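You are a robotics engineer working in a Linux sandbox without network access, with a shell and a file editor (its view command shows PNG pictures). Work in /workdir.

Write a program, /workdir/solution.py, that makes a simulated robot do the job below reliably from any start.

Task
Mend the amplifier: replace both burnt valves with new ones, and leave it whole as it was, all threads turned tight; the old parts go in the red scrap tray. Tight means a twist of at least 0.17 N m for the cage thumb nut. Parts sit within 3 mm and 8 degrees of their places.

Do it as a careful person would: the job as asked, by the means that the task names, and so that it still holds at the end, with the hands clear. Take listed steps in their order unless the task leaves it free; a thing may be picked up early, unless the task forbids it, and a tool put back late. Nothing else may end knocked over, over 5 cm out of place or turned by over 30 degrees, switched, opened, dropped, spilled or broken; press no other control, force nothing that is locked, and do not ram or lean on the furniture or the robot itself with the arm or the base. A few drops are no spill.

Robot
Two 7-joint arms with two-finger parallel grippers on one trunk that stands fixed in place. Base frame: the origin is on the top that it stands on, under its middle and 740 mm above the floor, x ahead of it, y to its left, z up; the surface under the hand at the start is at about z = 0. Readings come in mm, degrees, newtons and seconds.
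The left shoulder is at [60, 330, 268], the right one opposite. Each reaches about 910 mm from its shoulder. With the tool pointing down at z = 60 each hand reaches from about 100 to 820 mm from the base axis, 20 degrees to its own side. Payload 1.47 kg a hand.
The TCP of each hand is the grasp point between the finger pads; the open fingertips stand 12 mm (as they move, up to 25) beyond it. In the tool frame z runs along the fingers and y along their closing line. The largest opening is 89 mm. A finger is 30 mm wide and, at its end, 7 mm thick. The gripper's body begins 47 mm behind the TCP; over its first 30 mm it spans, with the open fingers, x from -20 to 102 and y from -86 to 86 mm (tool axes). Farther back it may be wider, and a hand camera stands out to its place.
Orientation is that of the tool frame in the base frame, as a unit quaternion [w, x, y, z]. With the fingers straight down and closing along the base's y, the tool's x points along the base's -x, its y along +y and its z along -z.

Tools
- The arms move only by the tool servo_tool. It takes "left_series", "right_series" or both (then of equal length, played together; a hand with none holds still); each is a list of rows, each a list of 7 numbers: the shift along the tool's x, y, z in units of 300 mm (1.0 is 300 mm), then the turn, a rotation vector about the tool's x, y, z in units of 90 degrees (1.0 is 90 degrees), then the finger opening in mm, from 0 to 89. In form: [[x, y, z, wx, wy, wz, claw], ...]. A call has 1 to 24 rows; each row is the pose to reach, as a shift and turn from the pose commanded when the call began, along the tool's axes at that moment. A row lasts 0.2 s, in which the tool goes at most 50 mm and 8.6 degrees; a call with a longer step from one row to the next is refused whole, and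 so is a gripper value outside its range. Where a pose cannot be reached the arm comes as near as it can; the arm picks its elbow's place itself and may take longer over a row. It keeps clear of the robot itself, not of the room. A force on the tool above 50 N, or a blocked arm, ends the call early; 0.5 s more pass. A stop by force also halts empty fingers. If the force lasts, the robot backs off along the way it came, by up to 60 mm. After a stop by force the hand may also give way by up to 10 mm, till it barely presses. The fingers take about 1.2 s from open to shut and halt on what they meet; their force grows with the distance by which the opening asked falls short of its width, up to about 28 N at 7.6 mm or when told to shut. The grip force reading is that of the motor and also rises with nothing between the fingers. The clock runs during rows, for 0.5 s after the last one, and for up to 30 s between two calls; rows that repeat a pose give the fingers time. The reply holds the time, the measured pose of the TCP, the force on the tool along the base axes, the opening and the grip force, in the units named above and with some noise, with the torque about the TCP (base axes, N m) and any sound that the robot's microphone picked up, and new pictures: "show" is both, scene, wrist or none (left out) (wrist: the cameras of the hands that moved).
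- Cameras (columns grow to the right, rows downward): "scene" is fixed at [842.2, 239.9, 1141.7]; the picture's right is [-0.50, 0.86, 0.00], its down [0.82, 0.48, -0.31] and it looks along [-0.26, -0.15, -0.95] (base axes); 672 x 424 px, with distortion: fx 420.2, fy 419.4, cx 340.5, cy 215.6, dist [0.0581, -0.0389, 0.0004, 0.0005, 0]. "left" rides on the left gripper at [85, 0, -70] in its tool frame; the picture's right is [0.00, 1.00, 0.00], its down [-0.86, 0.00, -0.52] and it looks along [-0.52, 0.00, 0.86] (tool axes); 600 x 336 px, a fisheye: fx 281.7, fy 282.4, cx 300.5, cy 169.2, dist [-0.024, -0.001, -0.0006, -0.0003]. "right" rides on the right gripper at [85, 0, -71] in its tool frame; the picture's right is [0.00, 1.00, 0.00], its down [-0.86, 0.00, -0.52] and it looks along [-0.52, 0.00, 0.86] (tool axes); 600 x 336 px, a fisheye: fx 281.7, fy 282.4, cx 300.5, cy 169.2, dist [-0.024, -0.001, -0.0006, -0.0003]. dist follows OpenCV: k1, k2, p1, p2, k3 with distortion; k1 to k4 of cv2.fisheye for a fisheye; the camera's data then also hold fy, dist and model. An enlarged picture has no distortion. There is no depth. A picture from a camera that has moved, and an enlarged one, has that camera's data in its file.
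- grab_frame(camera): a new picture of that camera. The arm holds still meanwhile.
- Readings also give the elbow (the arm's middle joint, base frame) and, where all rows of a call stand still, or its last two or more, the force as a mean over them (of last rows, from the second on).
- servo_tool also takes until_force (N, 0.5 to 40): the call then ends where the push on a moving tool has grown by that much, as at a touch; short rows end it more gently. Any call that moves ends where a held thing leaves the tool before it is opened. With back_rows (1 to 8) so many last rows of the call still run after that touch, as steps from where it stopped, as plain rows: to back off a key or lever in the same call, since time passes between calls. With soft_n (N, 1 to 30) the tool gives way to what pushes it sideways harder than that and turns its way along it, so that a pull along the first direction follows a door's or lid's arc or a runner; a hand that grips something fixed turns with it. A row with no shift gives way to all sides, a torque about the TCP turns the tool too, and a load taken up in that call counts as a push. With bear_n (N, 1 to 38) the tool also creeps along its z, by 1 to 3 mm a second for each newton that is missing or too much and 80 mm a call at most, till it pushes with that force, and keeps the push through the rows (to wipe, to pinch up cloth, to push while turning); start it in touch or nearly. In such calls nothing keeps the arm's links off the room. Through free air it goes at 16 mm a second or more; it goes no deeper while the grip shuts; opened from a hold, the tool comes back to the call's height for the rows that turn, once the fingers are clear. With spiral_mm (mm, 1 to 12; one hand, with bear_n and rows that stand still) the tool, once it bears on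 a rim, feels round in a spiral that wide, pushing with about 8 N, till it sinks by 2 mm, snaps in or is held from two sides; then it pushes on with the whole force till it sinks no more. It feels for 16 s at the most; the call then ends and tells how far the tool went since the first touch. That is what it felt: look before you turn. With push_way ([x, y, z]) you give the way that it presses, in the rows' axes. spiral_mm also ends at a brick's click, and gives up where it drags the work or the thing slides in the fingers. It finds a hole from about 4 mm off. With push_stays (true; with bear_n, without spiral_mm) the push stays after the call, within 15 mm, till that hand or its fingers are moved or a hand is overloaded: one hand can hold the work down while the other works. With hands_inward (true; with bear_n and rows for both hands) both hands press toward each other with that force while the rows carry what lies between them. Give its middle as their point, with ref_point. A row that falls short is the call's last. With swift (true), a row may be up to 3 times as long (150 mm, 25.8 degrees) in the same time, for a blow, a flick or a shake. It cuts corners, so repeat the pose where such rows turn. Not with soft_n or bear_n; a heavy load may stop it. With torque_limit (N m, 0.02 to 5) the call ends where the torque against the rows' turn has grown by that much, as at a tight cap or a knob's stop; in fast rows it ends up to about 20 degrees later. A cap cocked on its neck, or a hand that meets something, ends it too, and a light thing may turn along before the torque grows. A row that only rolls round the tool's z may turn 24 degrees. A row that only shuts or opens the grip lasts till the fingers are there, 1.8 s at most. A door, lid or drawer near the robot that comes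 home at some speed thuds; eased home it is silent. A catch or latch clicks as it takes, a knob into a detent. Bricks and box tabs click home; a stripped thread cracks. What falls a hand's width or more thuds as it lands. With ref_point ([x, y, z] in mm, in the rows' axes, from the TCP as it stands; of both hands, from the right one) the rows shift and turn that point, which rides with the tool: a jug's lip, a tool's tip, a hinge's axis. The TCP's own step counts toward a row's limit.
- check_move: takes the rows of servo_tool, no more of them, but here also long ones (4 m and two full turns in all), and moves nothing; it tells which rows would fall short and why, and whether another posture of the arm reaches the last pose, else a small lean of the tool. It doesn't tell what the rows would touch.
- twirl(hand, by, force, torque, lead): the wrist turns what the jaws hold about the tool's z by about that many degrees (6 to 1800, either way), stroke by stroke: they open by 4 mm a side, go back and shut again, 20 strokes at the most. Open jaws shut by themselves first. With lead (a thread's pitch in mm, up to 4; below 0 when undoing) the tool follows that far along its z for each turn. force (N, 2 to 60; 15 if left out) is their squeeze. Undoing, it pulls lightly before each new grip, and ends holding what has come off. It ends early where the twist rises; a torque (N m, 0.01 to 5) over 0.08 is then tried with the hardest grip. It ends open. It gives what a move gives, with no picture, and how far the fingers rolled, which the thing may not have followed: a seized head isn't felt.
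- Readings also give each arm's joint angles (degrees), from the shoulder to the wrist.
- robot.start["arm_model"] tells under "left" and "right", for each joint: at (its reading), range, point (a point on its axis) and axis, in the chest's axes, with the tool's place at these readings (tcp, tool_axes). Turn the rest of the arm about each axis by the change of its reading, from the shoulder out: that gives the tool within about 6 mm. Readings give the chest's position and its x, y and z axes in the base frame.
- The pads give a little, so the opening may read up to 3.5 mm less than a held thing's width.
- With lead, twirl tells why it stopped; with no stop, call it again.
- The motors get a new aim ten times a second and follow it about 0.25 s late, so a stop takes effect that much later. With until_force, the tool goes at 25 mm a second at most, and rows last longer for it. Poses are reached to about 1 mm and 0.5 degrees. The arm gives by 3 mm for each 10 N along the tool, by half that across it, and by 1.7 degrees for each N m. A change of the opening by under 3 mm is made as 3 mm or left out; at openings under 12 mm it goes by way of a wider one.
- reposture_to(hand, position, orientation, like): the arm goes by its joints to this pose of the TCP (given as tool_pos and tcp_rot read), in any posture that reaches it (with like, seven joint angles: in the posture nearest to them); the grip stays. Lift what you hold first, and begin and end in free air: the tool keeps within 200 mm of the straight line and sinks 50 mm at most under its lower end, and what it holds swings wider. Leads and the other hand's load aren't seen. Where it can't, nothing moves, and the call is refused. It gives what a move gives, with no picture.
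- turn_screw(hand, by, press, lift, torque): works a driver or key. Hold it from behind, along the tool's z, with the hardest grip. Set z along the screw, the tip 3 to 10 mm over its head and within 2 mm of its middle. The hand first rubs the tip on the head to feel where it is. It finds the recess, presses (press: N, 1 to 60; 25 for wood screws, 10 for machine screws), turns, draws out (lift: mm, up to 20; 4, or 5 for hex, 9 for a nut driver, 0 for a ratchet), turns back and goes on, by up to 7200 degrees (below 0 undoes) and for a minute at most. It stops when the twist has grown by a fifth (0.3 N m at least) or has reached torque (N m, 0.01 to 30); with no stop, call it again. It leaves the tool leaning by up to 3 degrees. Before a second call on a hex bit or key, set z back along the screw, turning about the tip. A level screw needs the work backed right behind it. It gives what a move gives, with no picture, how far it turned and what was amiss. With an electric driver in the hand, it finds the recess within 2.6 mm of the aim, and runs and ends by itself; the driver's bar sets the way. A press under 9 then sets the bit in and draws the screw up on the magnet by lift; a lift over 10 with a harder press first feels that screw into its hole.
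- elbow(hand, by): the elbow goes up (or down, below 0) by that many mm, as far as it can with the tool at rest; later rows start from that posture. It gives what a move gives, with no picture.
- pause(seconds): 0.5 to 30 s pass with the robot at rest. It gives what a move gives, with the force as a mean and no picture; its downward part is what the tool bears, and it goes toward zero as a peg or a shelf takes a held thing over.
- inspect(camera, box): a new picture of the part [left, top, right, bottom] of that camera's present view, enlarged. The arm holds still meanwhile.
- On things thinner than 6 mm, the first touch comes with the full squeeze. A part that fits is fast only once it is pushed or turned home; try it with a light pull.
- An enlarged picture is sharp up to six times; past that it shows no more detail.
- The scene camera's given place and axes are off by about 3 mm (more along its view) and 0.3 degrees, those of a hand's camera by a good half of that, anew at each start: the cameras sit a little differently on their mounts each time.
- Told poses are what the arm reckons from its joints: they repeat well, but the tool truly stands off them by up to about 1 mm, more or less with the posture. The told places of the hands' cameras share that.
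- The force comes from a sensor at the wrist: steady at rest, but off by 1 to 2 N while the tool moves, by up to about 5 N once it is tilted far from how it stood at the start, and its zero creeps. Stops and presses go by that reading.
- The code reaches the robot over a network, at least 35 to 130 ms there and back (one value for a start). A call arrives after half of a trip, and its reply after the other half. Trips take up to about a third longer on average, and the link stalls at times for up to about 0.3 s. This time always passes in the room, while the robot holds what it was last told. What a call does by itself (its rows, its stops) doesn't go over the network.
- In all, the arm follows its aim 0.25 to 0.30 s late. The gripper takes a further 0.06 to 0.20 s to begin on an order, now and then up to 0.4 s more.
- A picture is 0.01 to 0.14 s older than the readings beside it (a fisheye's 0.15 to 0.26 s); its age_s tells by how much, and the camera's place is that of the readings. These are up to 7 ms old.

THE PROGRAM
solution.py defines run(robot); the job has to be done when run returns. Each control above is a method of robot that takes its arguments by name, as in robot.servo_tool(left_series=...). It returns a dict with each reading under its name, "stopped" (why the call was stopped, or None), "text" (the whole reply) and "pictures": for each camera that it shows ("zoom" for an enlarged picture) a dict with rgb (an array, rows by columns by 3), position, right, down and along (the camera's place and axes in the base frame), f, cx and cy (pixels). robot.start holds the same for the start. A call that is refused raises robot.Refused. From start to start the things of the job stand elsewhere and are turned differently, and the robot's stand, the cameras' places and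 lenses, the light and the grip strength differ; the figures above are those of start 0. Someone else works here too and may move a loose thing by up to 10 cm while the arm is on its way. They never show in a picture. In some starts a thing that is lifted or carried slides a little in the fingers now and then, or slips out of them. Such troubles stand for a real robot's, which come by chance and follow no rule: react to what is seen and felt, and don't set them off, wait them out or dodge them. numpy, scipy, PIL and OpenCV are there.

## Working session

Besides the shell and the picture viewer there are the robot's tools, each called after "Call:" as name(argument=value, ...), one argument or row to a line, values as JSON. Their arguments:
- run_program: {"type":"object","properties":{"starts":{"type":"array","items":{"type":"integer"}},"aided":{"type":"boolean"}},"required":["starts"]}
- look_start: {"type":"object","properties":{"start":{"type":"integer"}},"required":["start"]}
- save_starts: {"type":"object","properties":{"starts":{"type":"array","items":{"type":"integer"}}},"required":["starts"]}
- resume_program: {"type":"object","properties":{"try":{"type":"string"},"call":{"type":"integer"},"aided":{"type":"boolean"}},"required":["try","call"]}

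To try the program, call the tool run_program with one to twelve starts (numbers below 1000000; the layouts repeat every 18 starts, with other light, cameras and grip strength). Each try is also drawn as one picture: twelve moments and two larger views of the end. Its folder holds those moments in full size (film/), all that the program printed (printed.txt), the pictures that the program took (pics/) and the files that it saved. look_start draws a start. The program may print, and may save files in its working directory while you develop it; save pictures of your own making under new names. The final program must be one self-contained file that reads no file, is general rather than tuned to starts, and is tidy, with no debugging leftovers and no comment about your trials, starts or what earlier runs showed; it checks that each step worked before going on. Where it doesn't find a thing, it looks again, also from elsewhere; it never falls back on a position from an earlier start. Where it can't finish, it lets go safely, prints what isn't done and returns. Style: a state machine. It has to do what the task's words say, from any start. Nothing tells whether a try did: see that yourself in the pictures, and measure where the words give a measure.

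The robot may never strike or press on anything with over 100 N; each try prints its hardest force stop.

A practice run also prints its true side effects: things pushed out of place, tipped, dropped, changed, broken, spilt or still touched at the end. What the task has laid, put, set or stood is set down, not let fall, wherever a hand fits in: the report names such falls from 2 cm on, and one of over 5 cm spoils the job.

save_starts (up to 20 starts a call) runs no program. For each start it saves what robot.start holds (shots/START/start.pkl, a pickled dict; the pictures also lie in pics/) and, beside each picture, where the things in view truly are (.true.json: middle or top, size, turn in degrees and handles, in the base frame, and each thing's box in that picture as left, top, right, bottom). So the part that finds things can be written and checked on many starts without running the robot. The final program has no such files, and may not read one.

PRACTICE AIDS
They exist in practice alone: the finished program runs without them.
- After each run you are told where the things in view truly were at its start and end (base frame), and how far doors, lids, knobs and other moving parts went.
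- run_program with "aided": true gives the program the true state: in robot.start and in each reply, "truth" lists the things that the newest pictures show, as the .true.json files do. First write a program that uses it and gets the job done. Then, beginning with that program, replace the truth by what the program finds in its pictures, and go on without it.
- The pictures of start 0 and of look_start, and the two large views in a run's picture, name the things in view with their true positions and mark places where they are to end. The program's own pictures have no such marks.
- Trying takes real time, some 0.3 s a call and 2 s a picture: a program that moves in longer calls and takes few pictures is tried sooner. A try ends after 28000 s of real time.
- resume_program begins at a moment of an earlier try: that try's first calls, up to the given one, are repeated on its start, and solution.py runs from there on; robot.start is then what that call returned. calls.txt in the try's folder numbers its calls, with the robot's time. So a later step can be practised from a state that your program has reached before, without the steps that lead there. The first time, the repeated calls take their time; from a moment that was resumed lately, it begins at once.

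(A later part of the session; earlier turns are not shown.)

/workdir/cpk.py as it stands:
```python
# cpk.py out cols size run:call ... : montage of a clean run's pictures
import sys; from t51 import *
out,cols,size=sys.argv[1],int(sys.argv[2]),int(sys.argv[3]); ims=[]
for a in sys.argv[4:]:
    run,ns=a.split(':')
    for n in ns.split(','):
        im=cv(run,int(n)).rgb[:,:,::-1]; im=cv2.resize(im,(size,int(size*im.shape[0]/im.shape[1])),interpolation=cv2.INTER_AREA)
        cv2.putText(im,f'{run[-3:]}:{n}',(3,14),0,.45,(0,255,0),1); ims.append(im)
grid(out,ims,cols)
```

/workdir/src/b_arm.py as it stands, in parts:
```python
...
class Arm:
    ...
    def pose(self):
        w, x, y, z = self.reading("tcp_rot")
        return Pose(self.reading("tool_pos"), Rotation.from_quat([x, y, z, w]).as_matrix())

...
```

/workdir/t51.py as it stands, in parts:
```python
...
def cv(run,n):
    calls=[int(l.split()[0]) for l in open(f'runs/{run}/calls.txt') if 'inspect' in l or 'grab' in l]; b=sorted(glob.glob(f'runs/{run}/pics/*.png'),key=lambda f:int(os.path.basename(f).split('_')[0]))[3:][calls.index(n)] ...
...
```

View /workdir/runs/054_start198/film.png

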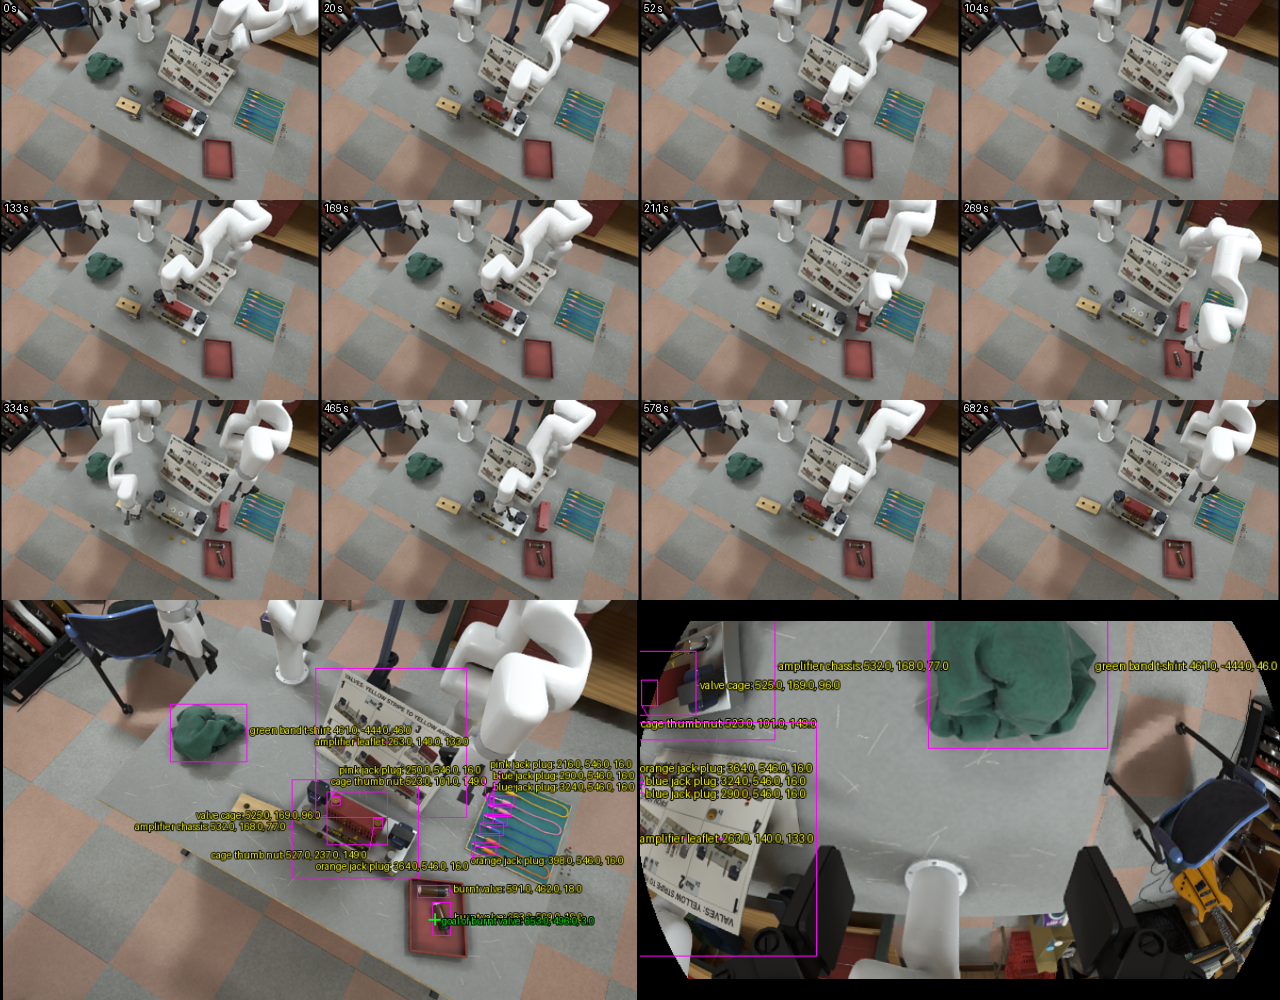

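View /workdir/runs/054_start200/film.png

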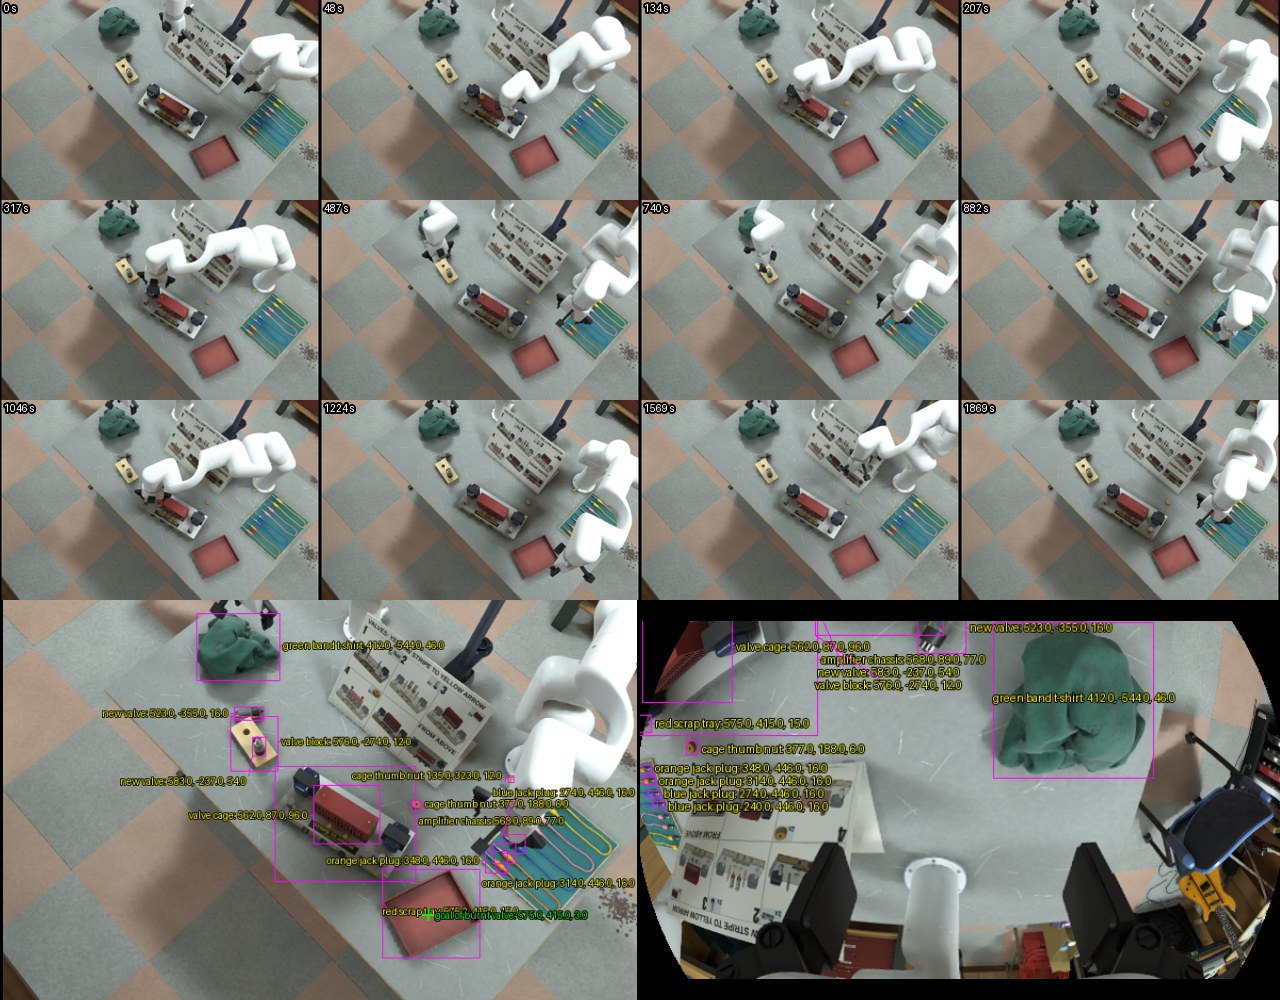

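```bash
cd /workdir && awk '$2>440 && $2<520 && /inspect/' runs/054_start198/calls.txt | tr '\n' ';'; echo; awk '$2>120 && $2<260' runs/054_start200/calls.txt | grep inspect | tr '\n' ';'; echo; cat runs/054_start200/printed.txt | head -3; sed -n 352,650p src/h_hand.py
```

```text
218 441.1 s inspect;227 457.4 s inspect;230 460.1 s inspect;241 475.2 s inspect;243 479.2 s inspect;249 489.8 s inspect;256 503.2 s inspect;258 508.9 s inspect;
76 199.5 s inspect;79 204.1 s inspect;81 206.9 s inspect;84 212.2 s inspect;86 215.0 s inspect;88 217.6 s inspect;91 222.2 s inspect;93 224.9 s inspect;95 227.1 s inspect;97 229.7 s inspect;99 231.9 s inspect;101 234.2 s inspect;108 247.4 s inspect;115 259.0 s inspect;
undo_nut: the thumb nut has slipped out of the left hand
park: the thumb nut has slipped out of the left hand
search_table: the thumb nut is not found
            rows = self.rolls(self.aim, roll, self.claw)
            self.play(rows + rows[-1:] * 2)
            views.append(self.camera.close_up(pose.p, 52))
        fit = fit_outline(views, valve_outline, pose, slack, screens)
        pose, clarity = stripe_turned(views, fit.pose, screens)
        return pose if fit.support > 0.4 and clarity > 0.12 else None

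    def see_load(self):
        """Measures how the load sits between the fingers, which keep it in their middle plane."""
        part = self.load
        outline, middle, radius = LOOKS[part.kind]
        pivot = part.hold(EZ * middle) * (1, 0, 1)
        axes = axes_from(part.hold.R[:, 2] * (1, 0, 1), part.hold.R[:, 0] * (1, part.kind != "cage", 1))
        held = Pose(pivot, axes).advanced(-middle)
        view = self.camera.close_up(self.pose(pivot), radius)
        view.screens = self.finger_boxes()
        merits = {}
        for shift, tilt in ((2, 3), (6, 12), (12, 25)):
            if max(merits, default=0) < 0.58:
                fit = fit_outline([view], outline, view.tool * held, [shift, 1.5, shift, 0, tilt, 0],
                                  frame=view.tool * Pose(pivot, np.eye(3)))
                merits[fit.support - norm(fit.pose(EZ * middle) - view.tool(pivot)) / 150] = fit.pose
        self.check_load()
        if max(merits) < 0.42:
            raise Setback(f"the {part.name} is not seen as it should sit in the {self.side} hand")
        part.hold = view.tool.inverse() * merits[max(merits)]

    def check_cage(self):
        """Looks whether the cage is in the hand; held by a wall, it does not show in the opening."""
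        cage = self.load
        middle = (self.pose * cage.hold)(CAGE_MIDDLE)
        view = self.camera.close_up(middle, 100)
        view.screens = self.finger_boxes()
        uv, seen = view.sees(middle + 0.7 * (cage.points(self.pose * cage.hold) - middle))
        if np.sum(tint_of(sample(view.colours(3.0, middle), uv[seen]), "red") > 0.3) < 0.4 * seen.sum():
            cage.state, self.load = "missing", None
            raise Setback(f"the cage is not in the {self.side} hand")

    # ---- choosing grips and places

    def top_grip(self, valve, pose):
        """A grip on a valve's top, and the socket that the hand can plug it into with that grip, if there is one."""
        room, skin = self.room, gripper_points(GLASS_WIDTH + 12)
        sockets = sorted(room.free_seats(valve), key=lambda socket: -self.span((room.amplifier * socket).p))
        for lean, side, socket in itertools.product((0, 14), STRIPE_SIDES, sockets):
            grip = Pose(EZ * VALVE_GRIP, pointing_down(side, lean))
            seated = room.amplifier * socket * grip
            if (room.clearance([seated, pose * grip], skin, valve).min() > 3
                    and self.reaches(seated.moved(EZ * 125), seated) and self.reaches(pose * grip)):
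                return pose * grip, socket
        for side in self.easiest(pose.p, pose.yaw + np.arange(0, 360, 30)):
            tool = from_above(pose, VALVE_GRIP, side - pose.yaw)
            if room.clearance([tool], skin, valve)[0] > 3 and self.reaches(tool):
                return tool, None
        raise Setback(f"the {self.side} hand has no grip on the {valve.name}")

    def upright_grip(self, part):
        """The handiest clear grip from above on a loose nut or cage: (tool, gape), or None."""
        room, pose, is_cage = self.room, part.pose, part.kind == "cage"
        grips = [(0.0, from_above(pose, CAGE_GRIP, side)) for side in (0, 180)] if is_cage else nut_grips(pose)
        ways, ranks = [(tool.moved(EZ * 7), tool.advanced(-50)) for _, tool in grips], []
        for extra, spare in ((0.0, 20), (2.0, 9)):
            gape = (CAGE_WIDTH if is_cage else NUT_WIDTH) + spare
            gaps = np.min([room.clearance(tools, gripper_points(gape), part) for tools in zip(*ways)], 0)
            ranks += [(cost + extra + abs(wrap(tool.yaw - self.outward(pose.p))) / 90, k, gape)
                      for k, ((cost, tool), gap) in enumerate(zip(grips, gaps)) if gap > 4]
        for _, k, gape in sorted(ranks)[:100]:
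            tool = grips[k][1]
            onward = [(room.amplifier * part.seat * pose.inverse() * tool).moved(EZ * 115)] if is_cage else []
            if self.reaches(tool) and self.reaches(*onward):
                return tool, gape
        return None

    def rescue_grips(self, pose):
        """Clear grips on the cage in that pose, to stand it up or to pass it on: (tool, width), the best first."""
        room, ranks = self.room, []
        for cost, grip, width in cage_grips():
            tool = pose * grip
            slant, askew = angle_between(tool.R[:, 2], -EZ), abs(wrap(tool.yaw - self.outward(tool.p)))
            if slant < 60 and self.span(tool.p) < 780:
                ranks.append((cost + (slant / 40) ** 2 + askew / 120 - 6 * can_stand(grip), len(ranks), grip, width))
        for _, _, grip, width in sorted(ranks):
            way = [(pose * grip).advanced(-back) for back in (60, 30, 0)]
            if (room.clearance(way, gripper_points(width + 20), room.cage).min() > 3
                    and self.reaches(way[0], way[-1], way[-1].moved(EZ * 120))
                    and (can_stand(grip) or self.cage_handover(grip, width))):
                yield way[-1], width

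    def cage_handover(self, grip, width):
        """The pose in which to offer the cage that is held so, and the other hand's grip on its top; or None."""
        skin, way = spatial.cKDTree(grip(gripper_points(width + 23))), 1 if self.side == "right" else -1
        for _, other, _ in sorted(cage_grips(), key=lambda option: option[0]):
            mine, theirs = grip.R[:, 2], other.R[:, 2]
            if (can_stand(other) and 60 < angle_between(mine, theirs) < 152
                    and skin.query(other(gripper_points(89)))[0].min() > 25):
                level_vee = Pose(CAGE_MIDDLE, axes_from(-mine - theirs, mine - theirs)).inverse()
                for x, swing in itertools.product((540, 620), (90, 70, 110)):
                    pose = flat_pose(x, 0, swing * way, 310) * level_vee
                    if self.reaches(pose * grip) and self.other.reaches((pose * other).advanced(-70), pose * other):
                        return pose, other
        return None

    def dragging_strokes(self):
        """Ways to slide the cage under open fingertips: the tool's poses, and the cage's pose at the end."""
        room, cage, skin = self.room, self.room.cage, gripper_points(89)
        press = Pose(cage.pose(CAGE_MIDDLE) * (1, 1, 2), pointing_down(cage.pose.yaw + 90)).advanced(-fingertip(89))
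        for shifts in room.slides(cage):
            for tools in ([shift * press * flat_pose(0, 0, side) for shift in shifts] for side in (0, 180)):
                if room.clearance(tools, skin, cage).min() > 8 and self.reaches(tools[0].moved(EZ * 120), *tools):
                    yield tools, shifts[-1] * cage.pose

    def lying_grip(self, valve, pose, uses, gape):
        """The best grip of one of these uses on a valve that lies or leans: (tool, width, gape), or None."""
        grips = [grip for grip in valve_grips(pose) if grip[1] in uses]
        if not grips or self.span(pose.p) > 780:
            return None
        gaps = np.min([self.room.clearance([grip[2].advanced(-back) for grip in grips], gripper_points(gape), valve)
                       for back in (0, 12, 50)], 0)
        ranks = sorted((grip[0] - min(gap, 4) / 2, k) for k, (grip, gap) in enumerate(zip(grips, gaps))
                       if gap >= 1.5 + min(valve.misses, 2))
        for _, k in ranks[:60]:
            if self.reaches(grips[k][2].advanced(-60), grips[k][2]):
                return (*grips[k][2:], gape)
        return None

    def rolling_stroke(self, valve, uses):
        """How shut fingertips on top of a valve roll it toward where it can be taken so: (tool, way), or None."""
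        pose, room, skin = valve.pose, self.room, gripper_points(12)
        if abs(pose.R[2, 2]) > 0.15 or self.span(pose.p) > 780:
            return None
        for distance, sign in itertools.product((15, 30, 45), (1, -1)):
            way = sign * unit(np.cross(EZ, pose.R[:, 2]))
            track = np.array([pose(EZ * z) + way * gone for z in (-30, -10, 10, 35) for gone in (10, distance)])
            if (distance_to(room.boxes(valve), track).min() < 13
                    or not self.lying_grip(valve, pose.moved(way * distance), uses, WIDE_GAPE)):
                continue
            sides = self.easiest(pose.p, (heading(way), heading(-way)))
            for side, lean, (along, radius) in itertools.product(sides, (0, 10), ((11, 14.4), (VALVE_BASE, 16))):
                touch = pose(EZ * along) + EZ * radius - way * ROLL / 2
                tool = Pose(touch, pointing_down(side, lean)).advanced(-fingertip(12))
                ends = [tool, tool.moved(way * 2 * ROLL)]
                if room.clearance(ends, skin, valve).min() > 5 and self.reaches(tool.moved(EZ * 40), *ends):
                    return tool, way
        return None

    def toppling_hold(self):
        """The table's place in the tool's frame at which to let go of a nut that is held on edge.

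        Held by its rim it hangs aslant and falls flat; held by its faces it can only be stood on its rim again."""
        nut = self.load
        skin = np.vstack([self.skin(self.claw), gripper_points(nut.width + 14)])
        places = [Pose(nut.hold(EZ * NUT_HEIGHT / 2), axes_from(nut.hold.R[:, 0], EX) @ turn(EY, slant))
                  for slant in ((42, -42) if nut.width > 20 else (0,))]
        depths = [place.inverse()(skin)[:, 2].min() for place in places]
        return places[np.argmax(depths)].advanced(max(depths) - 2)

    def parkings(self, part, hold, reserved=()):
        """Bare places for a nut or the cage, handy to the left hand and reached with that hold, the best first."""
        room, options, left = self.room, [], self if self.side == "left" else self.other
        (length, _), (width, _), _ = EXTENTS[part.kind]
        cells = room.floor_cells[::2, ::2].reshape(-1, 3)
        floor_room = room.floor_room(reserved)
        cells = cells[floor_room(cells) > width + 10]
        costs = [norm(cell - room.amplifier.p) / 100 + max(0, 280 - norm(cell - room.block.p)) / 30
                 + max(0, self.span(cell) - 600, 3 * (left.span(cell) - 640), 2 * (330 - left.other.span(cell))) / 30
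                 for cell in cells]
        for yaw in range(0, 360, 15):
            spine = np.outer(np.linspace(-1, 1, 7) * (length - 0.6 * width), level(yaw))
            spares = floor_room(cells[:, None] + spine).min(1) - width
            side = yaw + hold.inverse().yaw
            options += [(cost - min(spare, 40) / 8 + abs(wrap(side - self.outward(cell))) / 120, *cell[:2], yaw)
                        for cell, cost, spare in zip(cells, costs, spares) if spare > 10]
        skin = gripper_points(2 * width + 24)
        for _, x, y, yaw in sorted(options):
            tool = flat_pose(x, y, yaw) * hold.inverse()
            if (room.clearance([tool.moved(EZ * 15), tool.moved(EZ * 60)], skin).min() > 14
                    and self.reaches(tool.moved(EZ * 90), tool)):
                yield flat_pose(x, y, yaw)

    def fly_to_parking(self, hold, reserved=()):
        """Brings the load, held so, over a bare place, and returns the tool's pose in which it would rest there."""
        for place in itertools.islice(self.parkings(self.load, hold, reserved), 80):
            tool = place * hold.inverse()
            if self.try_flight(tool.moved(EZ * 30)):
                return tool
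        self.go_home()
        raise Setback(f"there is no room on the table for the {self.load.name}")

    # ---- taking and letting go

    def check_load(self):
        part = self.load
        if part and self.opening < part.width - 6:
            part.state, part.pose, self.load = "missing", self.pose * part.hold, None
            raise Setback(f"the {part.name} has slipped out of the {self.side} hand")

    def close_on(self, part, tool, width, leeway=3.5):
        """Comes in along the tool's axis and shuts on the part."""
        depth, gape = (tool.p - self.aim.p) @ tool.R[:, 2], self.claw
        self.line_up(tool.advanced(-depth))
        before = self.aim
        if self.feel(before.advanced(depth), 5):
            short = (tool.p - self.pose.p) @ tool.R[:, 2]
            if short > 2.5:
                self.go(before)
                raise Setback(f"the {self.side} fingers met something {short:.0f} mm short of the {part.name}")
        self.settle(tool)
        found = self.grip(max(12, width - 14) if width > 20 else 0)
        if abs(found - width) > leeway:
            self.grip(gape)
            self.go(before)
            raise Setback(f"the {self.side} fingers shut to {found:.0f} mm on the {part.name}")

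    def carry(self, part, pose):
        """Notes that the part between the fingers, which has that pose, now goes with the hand."""
        if part.state == "loose":
            self.room.vacate(part, pose)
        part.state, part.rise, part.width, part.hold = "held", 0.0, self.opening, self.pose.inverse() * pose
        self.load, part.rolls = part, 0

    def take(self, part, pose, tool, width, leeway=3.5):
        self.close_on(part, tool, width, leeway)
        self.carry(part, pose)

    def take_over(self, part, pose, tool, width):
        """Takes the other hand's load; that hand opens and draws back."""
        giver = self.other
        self.take(part, pose, tool, width)
        giver.load = None
        giver.grip(giver.opening + 23)
        giver.move(giver.aim.advanced(-65), step=25)
        self.check_load()

    def draw_out(self, distance, step):
        """Lifts the load slowly out of its seat, and leaves it there if it does not come."""
        start = self.aim
        stopped = self.go(start.moved(EZ * distance), step=step)
        self.check_load()
        if stopped or self.force[2] < -7:
            name = self.load.name
            self.feel(start, 8)
            self.let_go("missing", 60, 12)
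            raise Setback(f"the {name} does not come out")

    def let_go(self, state, back, gape=14):
        """Opens and draws back along the tool's axis."""
        part, self.load = self.load, None
        part.state, part.pose = state, self.pose * part.hold
        self.grip(part.width + gape)
        self.draw_back(back)

    def set_down(self, tool, state):
        """Lowers the load until it rests, with the tool about there, and lets go."""
        self.fly(tool.moved(EZ * 30))
        self.move(tool.moved(EZ * 16), step=8)
        touched = self.feel(tool.moved(-EZ * 12), 2.5)
        if not touched or self.pose.p[2] > tool.p[2] + 12:
            self.move(tool.moved(EZ * 30))
            raise Setback(f"the {self.load.name} does not come to rest where it should")
        self.let_go(state, 45)

    def lay_down(self, options, floor, state, suits=lambda x, y, yaw: True):
        """Lays the held valve on a floor, at the best suitable (cost, x, y, heading of its top) within reach."""
        valve, room = self.load, self.room
        rolled, skin = rolled_for(valve.hold), gripper_points(valve.width + 14)
        slopes = (28, 36, 45) if abs(valve.hold.R[2, 2]) > 0.8 else (-2, 15, 28)
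        options = sorted((cost + slope / 10, x, y, yaw, slope) for cost, x, y, yaw in options for slope in slopes)
        for _, x, y, yaw, slope in options[:3000]:
            tool = flat_pose(x, y, yaw) * resting_valve(slope, floor) * rolled * valve.hold.inverse()
            way = [tool.moved(EZ * 3), tool.moved(EZ * 30), *(tool.advanced(-back) for back in (15, 30, 45))]
            if (room.clearance(way, skin).min() > 4 and room.clearance(way, skin[skin[:, 2] < -60]).min() > 12
                    and self.reaches(tool.moved(EZ * 100), tool, tool.advanced(-45)) and suits(x, y, yaw)
                    and self.try_flight(tool.moved(EZ * 30))):
                self.set_down(tool, state)
                valve.pose = flat_pose(x, y, yaw) * resting_valve(-2, floor)
                return
        raise Setback(f"there is no place to lay the {valve.name}")

    def lower_onto(self, seat):
        """Lowers the load onto its seat, and close round about while it stays on the rim. Tells whether it went in.

        A load that meets the rim early has slid down between the fingers."""
        part, entry = self.load, ENTRIES[self.load.kind]
        for offset in PROBES * entry.spacing:
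            self.line_up((seat * part.hold.inverse()).moved(offset + EZ * (entry.on_rim + 5)))
            self.feel(self.aim.moved(-EZ * (entry.on_rim + 9)), entry.force, 2.5)
            height = self.height_over(seat)
            if height < entry.gone_in:
                return True
            part.hold = part.hold.advanced(min(0, entry.on_rim - height))
        return False

    def height_over(self, seat):
        return (self.pose * self.load.hold).p[2] - seat.p[2]
```

```bash
cd /workdir && python3 cpk.py v/a1.png 4 320 054_start198:218,227,230,241,243,249,256,258; sed -n 1,100p runs/054_start200/calls.txt | awk '{printf "%s:%s:%s ",$1,$2,substr($4,1,3)}'; echo; python3 - <<'E'
from t51 import *
calls=[int(l.split()[0]) for l in open('runs/054_start200/calls.txt') if 'inspect' in l or 'grab' in l]
print(calls[:40])
for n in calls[:34]:
    v=cv('054_start200',n); print(n,v.pose.p.round(),v.rgb.shape)
E
```

```text
1:3.1:ser 2:4.8:rep 3:7.9:ser 4:10.0:ser 5:10.1:ins 6:12.3:ser 7:14.6:ser 8:14.7:ins 9:17.4:ser 10:17.6:ins 11:17.7:gra 12:22.9:ser 13:23.0:ins 14:25.9:ser 15:26.0:ins 16:27.5:ser 17:27.6:ins 18:31.0:ser 19:32.5:rep 20:32.6:ins 21:34.6:ser 22:34.8:ins 23:37.0:ser 24:37.1:ins 25:39.4:ser 26:40.3:ser 27:42.9:ser 28:44.4:ser 29:48.3:ser 30:52.6:ser 31:57.1:ser 32:61.6:ser 33:65.8:ser 34:69.9:ser 35:74.1:ser 36:78.4:ser 37:82.8:ser 38:87.1:ser 39:92.2:ser 40:96.7:ser 41:101.5:ser 42:103.0:ser 43:103.1:ins 44:109.1:ser 45:110.0:ser 46:111.0:ser 47:112.6:ser 48:113.9:ser 49:116.3:ser 50:119.3:ser 51:119.4:ins 52:121.5:ser 53:122.3:ser 54:125.0:ser 55:126.5:ser 56:130.3:ser 57:134.4:ser 58:138.8:ser 59:143.1:ser 60:148.2:ser 61:153.3:ser 62:157.5:ser 63:161.8:ser 64:166.3:ser 65:170.5:ser 66:175.6:ser 67:180.0:ser 68:185.1:ser 69:186.4:ser 70:187.7:ser 71:190.8:ser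 72:191.8:ser 73:194.9:ser 74:197.3:rep 75:199.4:ser 76:199.5:ins 77:201.6:ser 78:203.9:ser 79:204.1:ins 80:206.8:ser 81:206.9:ins 82:207.1:gra 83:212.1:ser 84:212.2:ins 85:214.9:ser 86:215.0:ins 87:217.5:ser 88:217.6:ins 89:220.3:ser 90:222.1:rep 91:222.2:ins 92:224.8:ser 93:224.9:ins 94:227.0:ser 95:227.1:ins 96:229.6:ser 97:229.7:ins 98:231.8:ser 99:231.9:ins 100:234.1:ser 
[5, 8, 10, 11, 13, 15, 17, 20, 22, 24, 43, 51, 76, 79, 81, 82, 84, 86, 88, 91, 93, 95, 97, 99, 101, 108, 115, 118, 120, 121, 123, 125, 127, 130, 132, 134, 136, 138, 140, 142]
5 [ 579. -389.  456.] (600, 600, 3)
8 [559. 248. 456.] (600, 600, 3)
10 [599. 568. 456.] (600, 600, 3)
11 [ 903.  357. 1453.] (424, 672, 3)
13 [520.  75. 286.] (600, 600, 3)
15 [576. 228. 286.] (600, 600, 3)
17 [553. 166. 308.] (600, 600, 3)
20 [621.  30. 318.] (600, 600, 3)
22 [588. -26. 319.] (600, 600, 3)
24 [627. 125. 285.] (600, 600, 3)
43 [474. 197. 270.] (600, 600, 3)
51 [648. -24. 285.] (600, 600, 3)
76 [ 580. -390.  456.] (600, 600, 3)
79 [559. 248. 456.] (600, 600, 3)
81 [599. 568. 456.] (600, 600, 3)
82 [ 903.  357. 1453.] (424, 672, 3)
84 [582. 194. 351.] (600, 600, 3)
86 [548.  99. 351.] (600, 600, 3)
88 [618.  54. 351.] (600, 600, 3)
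91 [566. -34. 352.] (600, 600, 3)
93 [590. 172. 316.] (600, 600, 3)
95 [567. 111. 316.] (600, 600, 3)
97 [620.  31. 324.] (600, 600, 3)
99 [587. -25. 323.] (600, 600, 3)
101 [648. -24. 291.] (600, 600, 3)
108 [510.  74. 269.] (600, 600, 3)
115 [ 580. -390.  456.] (600, 600, 3)
118 [559. 249. 457.] (600, 600, 3)
120 [599. 568. 457.] (600, 600, 3)
121 [ 903.  357. 1453.] (424, 672, 3)
123 [582. 194. 352.] (600, 600, 3)
125 [548.  99. 352.] (600, 600, 3)
127 [617.  54. 352.] (600, 600, 3)
130 [566. -34. 352.] (600, 600, 3)
```

View /workdir/v/a1.png

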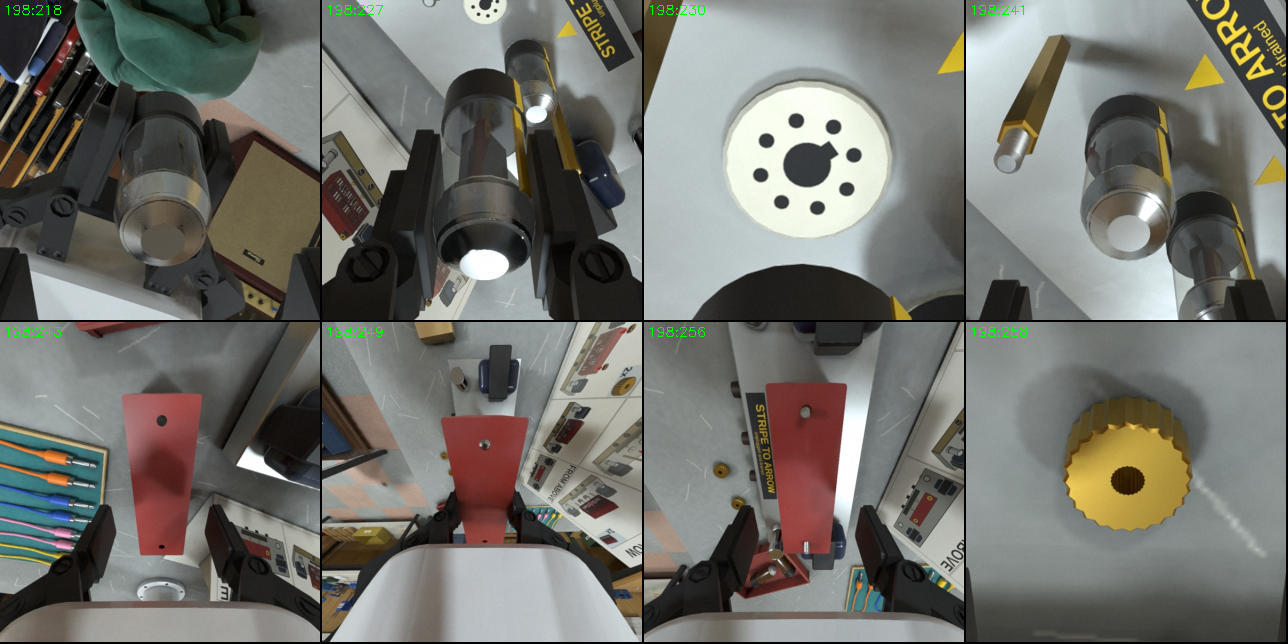

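```bash
cd /workdir; cp -r src old/src_clean_d; sed -n 1,126p src/b_arm.py; sed -n 172,226p src/b_arm.py; grep -n "def vantage" -B28 -A14 src/c_view.py
```

```text
# ---------------------------------------------------------------- arms

class Setback(Exception):
    """A step did not work."""


class Kinematics:
    """One arm's joint chain, from the model that the robot gives at the start."""

    def __init__(self, model, chest):
        self.rest = np.array(model["at"], float)
        self.low, self.high = np.array(model["range"], float).T
        self.points = chest(model["point"])
        self.axes = np.array([unit(chest.R @ a) for a in model["axis"]])
        u, _, vt = np.linalg.svd(chest.R @ np.array(model["tool_axes"]).T)
        self.tool = Pose(chest(model["tcp"]), u @ vt)
        self.shoulder = self.points[0]

    def forward(self, joints):
        """The tool's pose, and each joint's point and axis."""
        turns = Rotation.from_rotvec(self.axes * np.radians(joints - self.rest)[:, None]).as_matrix()
        p, R = np.zeros(3), np.eye(3)
        points, axes = np.empty((7, 3)), np.empty((7, 3))
        for i in range(7):
            points[i], axes[i] = p + R @ self.points[i], R @ self.axes[i]
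            R = R @ turns[i]
            p = points[i] - R @ self.points[i]
        return Pose(p, R) * self.tool, points, axes

    def swivel(self, joints):
        """How far the elbow has swung from the top, about the line from shoulder to wrist."""
        points = self.forward(joints)[1]
        return abs(heading(axes_from(points[4] - points[0], EZ).T @ (points[3] - points[0])))

    def solve(self, pose, seed, margin=4.0, upright=False):
        """Joint angles near the seed, the elbow a little higher or right on top, that reach the pose; or None.

        The last joint is left free."""
        joints = np.array(seed, float)
        low, high = np.r_[self.low[:6] + margin, -720], np.r_[self.high[:6] - margin, 720]
        joints[2] -= 0.1 * wrap(joints[2], 180)
        if upright:
            joints[2] = low[2] = high[2] = 0.0
        for _ in range(40):
            tool, points, axes = self.forward(joints)
            error = np.r_[(pose.p - tool.p) / 300, np.radians(rotvec(pose.R @ tool.R.T))]
            if norm(error) < 3e-3:
                return joints
            J = np.vstack([np.cross(axes, tool.p - points).T / 300, axes.T])
            error *= min(1.0, 0.4 / norm(error))
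            for _ in range(2):
                step = J.T @ np.linalg.solve(J @ J.T + (1e-4 + 0.02 * norm(error)) * np.eye(6), error)
                J = J * (np.where(step > 0, high - joints, joints - low) > 0.01)
            joints = np.clip(joints + np.degrees(step), low, high)
        return None


def fingertip(opening):
    """How far the fingertips stand beyond the TCP."""
    return math.sqrt(55 ** 2 - (opening / 2 - 9) ** 2) - 29.3


def gripper_points(opening):
    """Points on the skin of the gripper and its camera, in the tool frame."""
    pad, tip = opening / 2, fingertip(opening)
    finger = [(pad, tip), (pad + 3.5, tip), (pad, tip - 10), (pad, tip - 25)]
    finger += [(pad + 7 + 0.4 * back, tip - back) for back in (0, 2.5, 5, 8, 11, 15, 20, 28, 38, 50, 61)]
    points = [(x, side * y, z) for y, z in finger for side in (-1, 1) for x in (-15, -7.5, 0, 7.5, 15)]
    points += [(x, y * (pad + 41), -47) for x in (-20, -7, 7, 20) for y in np.linspace(-1, 1, 11)]
    points += [(38 * math.cos(a), (58 if z > -160 else 40) * math.sin(a), z) for a in np.arange(12) * math.pi / 6
               for z in (-78, -96, -114, -132, -150, -175, -200, -230, -260, -290)]
    connector = [(-58, y, z) for y in (-22, 0, 22) for z in (-78, -93, -108, -123)]
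    camera = [(x, y, -47) for x in np.linspace(32, 102, 7) for y in (-26, -13, 0, 13, 26)]
    camera += [(113, y, z) for y in (-20, 0, 20) for z in (-70, -100)]
    return np.array(points + connector + camera)


class Arm:
    """One hand: its readings, the pose it was last told, and its moves."""

    def __init__(self, link, side):
        self.link, self.side = link, side
        start = link.latest
        chest = Pose(start["chest position"], np.array(start["chest axes"]).T)
        self.chain = Kinematics(start["arm_model"][side], chest)
        self.aim = self.pose
        self.claw = min(89.0, self.opening)
        self.camera = self.load = None

    def reading(self, name):
        return np.array(self.link.latest[f"{self.side}_{name}"], float)

    @property
    def pose(self):
        w, x, y, z = self.reading("tcp_rot")
        return Pose(self.reading("tool_pos"), Rotation.from_quat([x, y, z, w]).as_matrix())

    @property
    def joints(self):
        return self.reading("joint angles")

    @property
    def force(self):
        return self.reading("wrist_force")

    @property
    def torque(self):
        return self.reading("wrist_torque")

    @property
    def opening(self):
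        return float(self.reading("opening"))

    def finger_boxes(self):
        tool, pad, tip = self.pose, self.opening / 2, fingertip(self.opening)
        return [item for side in (-1, 1) for item in (
            box(tool, (-16, 16), (side * (pad - 0.5), side * (pad + 10)), (tip - 40, tip + 1)),
            box(tool, (-18, 18), (side * (pad + 2), side * (pad + 38)), (-60, tip - 30)))]

    def shape(self, with_camera=True):
        """Boxes round the arm as it stands."""
        tool, points = self.pose, self.chain.forward(self.joints)[1]
        boxes = [rod(points[a], points[b], radius) for a, b, radius in ((0, 2, 68), (3, 4, 85), (4, 6, 56))]
        boxes += [rod(points[0] * (1, 1, 0), points[0], 65), box(tool, (-54, 38), (-60, 60), (-150, -55))]
        return boxes + self.finger_boxes() + ([box(tool, (30, 104), (-30, 30), (-120, -47))] if with_camera else [])

        claw = self.claw if claw is None else claw
        steps, start = [], self.aim
        for pose in poses:
            steps += self.line(start, pose, claw, step, twist)
            start = pose
        return self.play(steps + steps[-1:] * rest, **options)

    def arm_room(self, joints, obstacles):
        """The room that the forearm has to spare from one list of boxes, and the upper arm from the other."""
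        points = self.chain.forward(joints)[1]
        return vec(distance_to(obstacles[0], np.linspace(points[3], points[4], 8)).min() - 95,
                   distance_to(obstacles[1], np.linspace(points[0], points[2], 13)[4:]).min() - 85)

    def column_gap(self, pose):
        """How near the gripper and its camera come to the axis of the arm's own column."""
        corners = pose([(102, 0, -70), (0, 60, -100), (0, -60, -100), (-54, 0, -100)])
        return np.linalg.norm((corners - self.chain.shoulder)[:, :2], axis=1).min()

    def course(self, goal, start, joints, obstacles=((), ())):
        """The poses on a straight way to the goal and the joint angles at its end, or None.

        It rolls the way round that keeps the wrist off its stop, never lets the wrist straighten out, keeps the
        arm off the obstacles and the gripper off the column."""
        swing = unit(np.cross(start.R[:, 2], goal.R[:, 2])) * angle_between(start.R[:, 2], goal.R[:, 2])
        roll = rotvec((from_rotvec(swing) @ start.R).T @ goal.R)[2]

        def way(twist):
            count = max(1, math.ceil(norm(goal.p - start.p) / 45), math.ceil(abs(twist) / 20 + norm(swing) / 10))
            return [Pose(start.p + s * (goal.p - start.p), from_rotvec(s * swing) @ start.R @ turn(EZ, s * twist))
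                    for s in np.arange(1, count + 1) / count]

        least_bend, least_room = min(18.0, joints[5]), np.minimum(0, self.arm_room(joints, obstacles) - 3)
        for pose in way(roll)[-1::-2][::-1]:
            joints = self.chain.solve(pose, joints)
            if joints is None or joints[5] < least_bend or np.any(self.arm_room(joints, obstacles) < least_room):
                return None
        tool, _, axes = self.chain.forward(joints)
        roll += (wrap(joints[6]) - joints[6]) * np.sign(axes[6] @ tool.R[:, 2])
        joints[6] = wrap(joints[6])
        poses, least_gap = way(roll), min(110, self.column_gap(start) - 3)
        if abs(joints[6]) > self.chain.high[6] or min(map(self.column_gap, poses)) < least_gap:
            return None
        return poses, joints

    def settle(self, goal):
        """Trims the aim if the tool has come to rest beside the goal."""
        here = self.pose
        miss = goal.p - here.p
        if norm(np.cross(miss, goal.R[:, 2])) > 1.0 or here.gap(goal)[1] > 0.7:
            self.go(Pose(self.aim.p + 0.7 * miss, goal.R @ here.R.T @ self.aim.R))

    def grip(self, claw, rest=0):
        self.play([(self.aim, claw)] * (1 + rest))
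        return self.opening

103-
104-
105-class Camera:
106-    """The scene camera, or one that rides on an arm; error is how far it sits off its told place, in tool axes."""
107-
108-    def __init__(self, link, name, arms):
109-        self.link, self.name, self.arms, self.arm = link, name, arms, arms.get(name)
110-        self.error, self.grey = np.zeros(3), None
111-        self.lens = self.view_of(link.latest["pictures"][name])
112-        self.grey = self.lens.grey = self.lens.table_grey()
113-        self.mount = self.arm.pose.inverse() * self.lens.pose if self.arm else None
114-
115-    def view_of(self, picture):
116-        screens = [box for arm in self.arms.values() for box in arm.shape(with_camera=arm is not self.arm)]
117-        view = View(picture, self.arm.pose if self.arm else None, screens, self.grey)
118-        return view.placed(view.pose.moved(view.tool.R @ self.error)) if self.arm else view
119-
120-    def whole(self):
121-        return self.view_of(self.link.call("grab_frame", camera=self.name)["pictures"][self.name])
122-
123-    def close_up(self, point, radius):
124-        """An enlarged picture of a ball round the point."""
125-        lens = self.lens.placed(self.arm.pose * self.mount) if self.arm else self.lens
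126-        half = min(max(16.0, radius * lens.scale(point)), lens.size[0] / 2)
127-        middle = np.clip(lens.project(point), 16, lens.size - 16)
128-        box = np.r_[np.maximum(middle - half, 0), np.minimum(middle + half, lens.size)]
129-        return self.view_of(self.link.call("inspect", camera=self.name, box=[int(v) for v in box])["pictures"]["zoom"])
130-
131:    def vantage(self, point, axes, distance, slant=18.0):
132-        """The tool's pose with these axes that shows the point from that far, clear of the fingers."""
133-        ray = vec(-math.sin(math.radians(slant)), 0, math.cos(math.radians(slant)))
134-        return Pose(point - axes @ (self.mount.p + distance * ray), axes)
135-
136-
```

```bash
cd /workdir && sed -n 1,131p src/f_things.py; cat src/e23.py
```

```text
# ---------------------------------------------------------------- the things of the job
# The amplifier's frame lies on the table under the middle of the cage, x along it, the arrows toward -y.

DECK, SOCKET_TOP, STUD_TOP, TRANSFORMER_TOP = 50.0, 54.0, 153.0, 110.0
CAGE_HEIGHT, NUT_HEIGHT, BLOCK_HEIGHT, TRAY_FLOOR = 92.5, 12.0, 23.0, 3.0
POST_X, SOCKET_X, HOLE_X = 68.0, 26.0, 37.0
CAGE_TOP = DECK + CAGE_HEIGHT
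LEAFLET_BOARD = Pose((0, -96, 0), turn(EX, -27.2))
NUT_ON_RIM = Pose((-NUT_HEIGHT / 2, 0, 11.8), axes_from(EX, EZ))
CAGE_MIDDLE, CAGE_HALF = EZ * CAGE_HEIGHT / 2, vec(84, 26, CAGE_HEIGHT / 2)


def bulk_pattern(floor):
    """The cage, however it lies."""
    return [(ring(0, 1, floor + 45) + ring(18, 6, floor + 45) + ring(34, 10, floor + 45), "red", 1)]


def on_leaflet(*places):
    return [(across, -96 + 136 * z / 265, z) for across, z in places]


AMPLIFIER_PATTERN = [(spots(both(116, 139, 162), (15, 33), TRANSFORMER_TOP), "dark", 2),
                     (spots(both(0, 20, 40, 60, 70), (-62, -52), DECK), "pale", -1),
                     (spots(both(26), [-36], DECK), "yellow", 0.3),
                     (spots(both(100, 115), (-65, -50, -35), DECK), "pale", 0.5),
                     (spots(both(139), (-28, 76), TRANSFORMER_TOP) + spots(both(186), (15, 33), TRANSFORMER_TOP)
                      + spots(both(0, 40), (45, 65), DECK), "dark", -1)]
CAGE_PATTERN = [(spots(both(0, 16, 32, 48), (-17, 0, 17), CAGE_TOP) + spots(both(79), both(21), CAGE_TOP), "red", 3),
                (spots(both(100, 115), (-15, 0, 15), CAGE_TOP) + spots(both(0, 35, 70), both(42), CAGE_TOP), "red", -2)]
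TRAY_PATTERN = [(spots(both(0, 30, 64), both(0, 45, 89), 15), "red", 1),
                (spots(both(88), both(0, 40, 80), 15) + spots(both(0, 28, 56), both(113), 15), "red", -1)]
BLOCK_PATTERN = [(spots(both(0, 18, 50, 69), both(29), BLOCK_HEIGHT) + spots(both(0, 66), [0], BLOCK_HEIGHT),
                  "wood", 1),
                 (spots(both(0, 30, 60), both(45), BLOCK_HEIGHT) + spots(both(85), both(0, 22), BLOCK_HEIGHT),
                  "wood", -1)]
LEAFLET_PATTERN = [(on_leaflet((-42, 80), (43, 72), (85, 72), (181, 72), (-20, 50), (15, 50), (131, 44),
                               (-182, 190), (-90, 180)), "dark", 1),
                   (on_leaflet((-12, 80), (10, 80), (122, 62), (144, 62), (134, 198)), "red", 1),
                   (on_leaflet(*((x, z) for x in (-138, -40, 0, 40, 100, 165) for z in (16, 110)), (63, 72), (-65, 72)),
                    "pale", 1)]


def nut_pattern(floor):
    top = floor + NUT_HEIGHT
    return [(ring(8, 8, top), "yellow", 1), (ring(24, 12, top), "yellow", -1)]


def amplifier_boxes(pose):
    boxes = [box(pose, both(180), (-75, 75), (0, DECK)), box(pose, both(70), (-89, -75), (12, 38))]
    for side in (-1, 1):
        boxes += [box(pose, (side * 109, side * 169), (9, 39), (DECK, TRANSFORMER_TOP)),
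                  box(pose, (side * 113, side * 165), (-14, 62), (DECK, 104)),
                  box(pose, (side * 132, side * 158), (-61, -35), (DECK, 100)),
                  box(pose, (side * POST_X - 5, side * POST_X + 5), both(5), (DECK, STUD_TOP))]
    return boxes


def cage_box(pose):
    """The cage's frame lies in the middle of its lower rim."""
    return box(pose, both(84), both(26), (0, CAGE_HEIGHT))


def tray_boxes(pose):
    return [box(pose, both(75), both(100), (0, TRAY_FLOOR))] + [
        wall for side in (-1, 1) for wall in (box(pose, (side * 71, side * 75), both(100), (0, 30)),
                                              box(pose, both(75), (side * 96, side * 100), (0, 30)))]


def block_boxes(pose):
    return [box(pose, both(75), both(35), (0, BLOCK_HEIGHT))]


def leaflet_boxes(pose):
    return [box(pose * LEAFLET_BOARD, both(215), (-8, 60), (0, 305)), box(pose, both(215), (-100, 100), (0, 10))]


def leaflet_ridge(pose):
    return box(pose * LEAFLET_BOARD, both(210), [0], [297])


def amplifier_outline(caged):
    rows = [oblong_edge(-180, 180, -75, 75, DECK, 0, 12), oblong_edge(-75, 75, -68, -47, DECK, 1),
            oblong_edge(109, 169, 9, 39, TRANSFORMER_TOP), oblong_edge(-169, -109, 9, 39, TRANSFORMER_TOP)]
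    if caged:
        rows.append(oblong_edge(-84, 84, -26, 26, CAGE_TOP))
    else:
        rows += [round_edge(vec(x, 0, SOCKET_TOP), 15, 0, 20) for x in both(SOCKET_X)]
    return lambda eye: np.vstack(rows)


def socket_outline(eye):
    holes = [round_edge(8.73 * level(22.5 + 45 * k), 1.4, 1, 8) for k in range(8)]
    keyed = round_edge(np.zeros(3), 4.3, 1, 32)
    return np.vstack(holes + [keyed[keyed[:, 0] < 3.8], round_edge(np.zeros(3), 14.3, 0, 24)])


def nut_outline(eye):
    """The nut's frame lies in the middle of its lower face."""
    face, sides = NUT_HEIGHT * (eye[2] > 0), lathe_edges([(0, 11.8), (NUT_HEIGHT, 11.8)], eye)
    if abs(eye[2] - NUT_HEIGHT / 2) < 0.15 * norm(eye):
        return sides
    return np.vstack([round_edge(EZ * face, 11.7, 0, 64), round_edge(EZ * face, 3.3, 0, 24),
                      sides[np.abs(sides[:, 2] - face) > 0.1]])


def on_edge(pose):
    """Whether a part's axis is nearer to level than to upright."""
    return abs(pose.R[2, 2]) < 0.7


def fit_loose_nut(views, near, screens):
    """The pose of a nut that lies, or stands on its rim, about at that place of a floor; or None."""
    poses = [near * flat_pose(0, 0, yaw) * NUT_ON_RIM for yaw in range(0, 180, 8)]
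    shifts = np.array(spots(np.arange(-12, 13, 1.5), np.arange(-12, 13, 1.5), 0))
    merits = scan_outline(views, nut_outline, poses, shifts, 1.0, screens)
    k, j = np.unravel_index(merits.argmax(), merits.shape)
    standing = fit_outline(views, nut_outline, poses[k].moved(shifts[j]), [1, 2, 2, 5, 5, 0], screens)
    shifts = 2 * shifts
    likeliest = shifts[scan_outline(views, nut_outline, [near], shifts, 1.5, screens).argmax()]
    lying = fit_outline(views, nut_outline, near.moved(likeliest), [3, 3, 0, 0, 0, 0], screens)
    if standing.seen > 0.5 and standing.support > max(0.66, lying.support + 0.1):
        middle, axis = standing.pose(EZ * NUT_HEIGHT / 2), standing.pose.R[:, 2]
        pose = flat_pose(middle[0], middle[1], heading(axis), near.p[2]) * NUT_ON_RIM
    elif lying.seen > 0.3 and lying.support > 0.55:
        pose = lying.pose
    else:
        return None
    inside = pose(ring(5, 12, 6) + ring(8.5, 18, 6) + ring(7, 12, 3) + ring(7, 12, 9))
    brass = [tint_of(sample(view.colours(0.15, near.p), view.project(inside)), "yellow").mean() for view in views]
    return pose if max(brass) > 0.6 else None



MAX_SETBACKS = 5
_fcs, _flc, _tr = fit_cage_shape, fit_loose_cage, top_roughness
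def fit_cage_shape(*a):
    t = time.time(); r = _fcs(*a); note(f'      shape {r[1]:.2f} mid {r[0](CAGE_MIDDLE).round()} {P(r[0])} {time.time()-t:.0f}s'); return r
def top_roughness(*a):
    r = _tr(*a); note(f'      roughness {r:.3f} z {a[1].R[:,2].round(2)}'); return r
def fit_loose_cage(*a):
    r = _flc(*a); note('      cage', r and (r(CAGE_MIDDLE).round(1), P(r))); return r
def fresh_job(robot):
    start = dict(robot.start); start['pictures'] = {c: robot.grab_frame(camera=c)['pictures'][c] for c in ('scene', 'left', 'right')}
    class R:
        def __getattr__(s, k): return start if k == 'start' else getattr(robot, k)
    job = Job(R()); JOB[:] = [job]; return job
def run(robot):
    job = fresh_job(robot); room = job.room
    SETUP(job, room)
    state = 'survey'
    while state:
        state = job.step(state)
def SETUP(job, room):
    room.cage.state, room.cage.pose = 'missing', flat_pose(400, -150, 100, 150)
    for p, at in zip(room.nuts, ((421, 281), (386, 199))): p.state, p.pose = 'loose', flat_pose(*at, 0)
    for p, at in zip(room.burnt, ((459, 425, 60), (518, 422, 60))): p.state, p.pose = 'scrapped', flat_pose(*at) * resting_valve(-2, 3)
    for p, s in zip(room.new, room.sockets): p.state, p.seat = 'mended', s
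```

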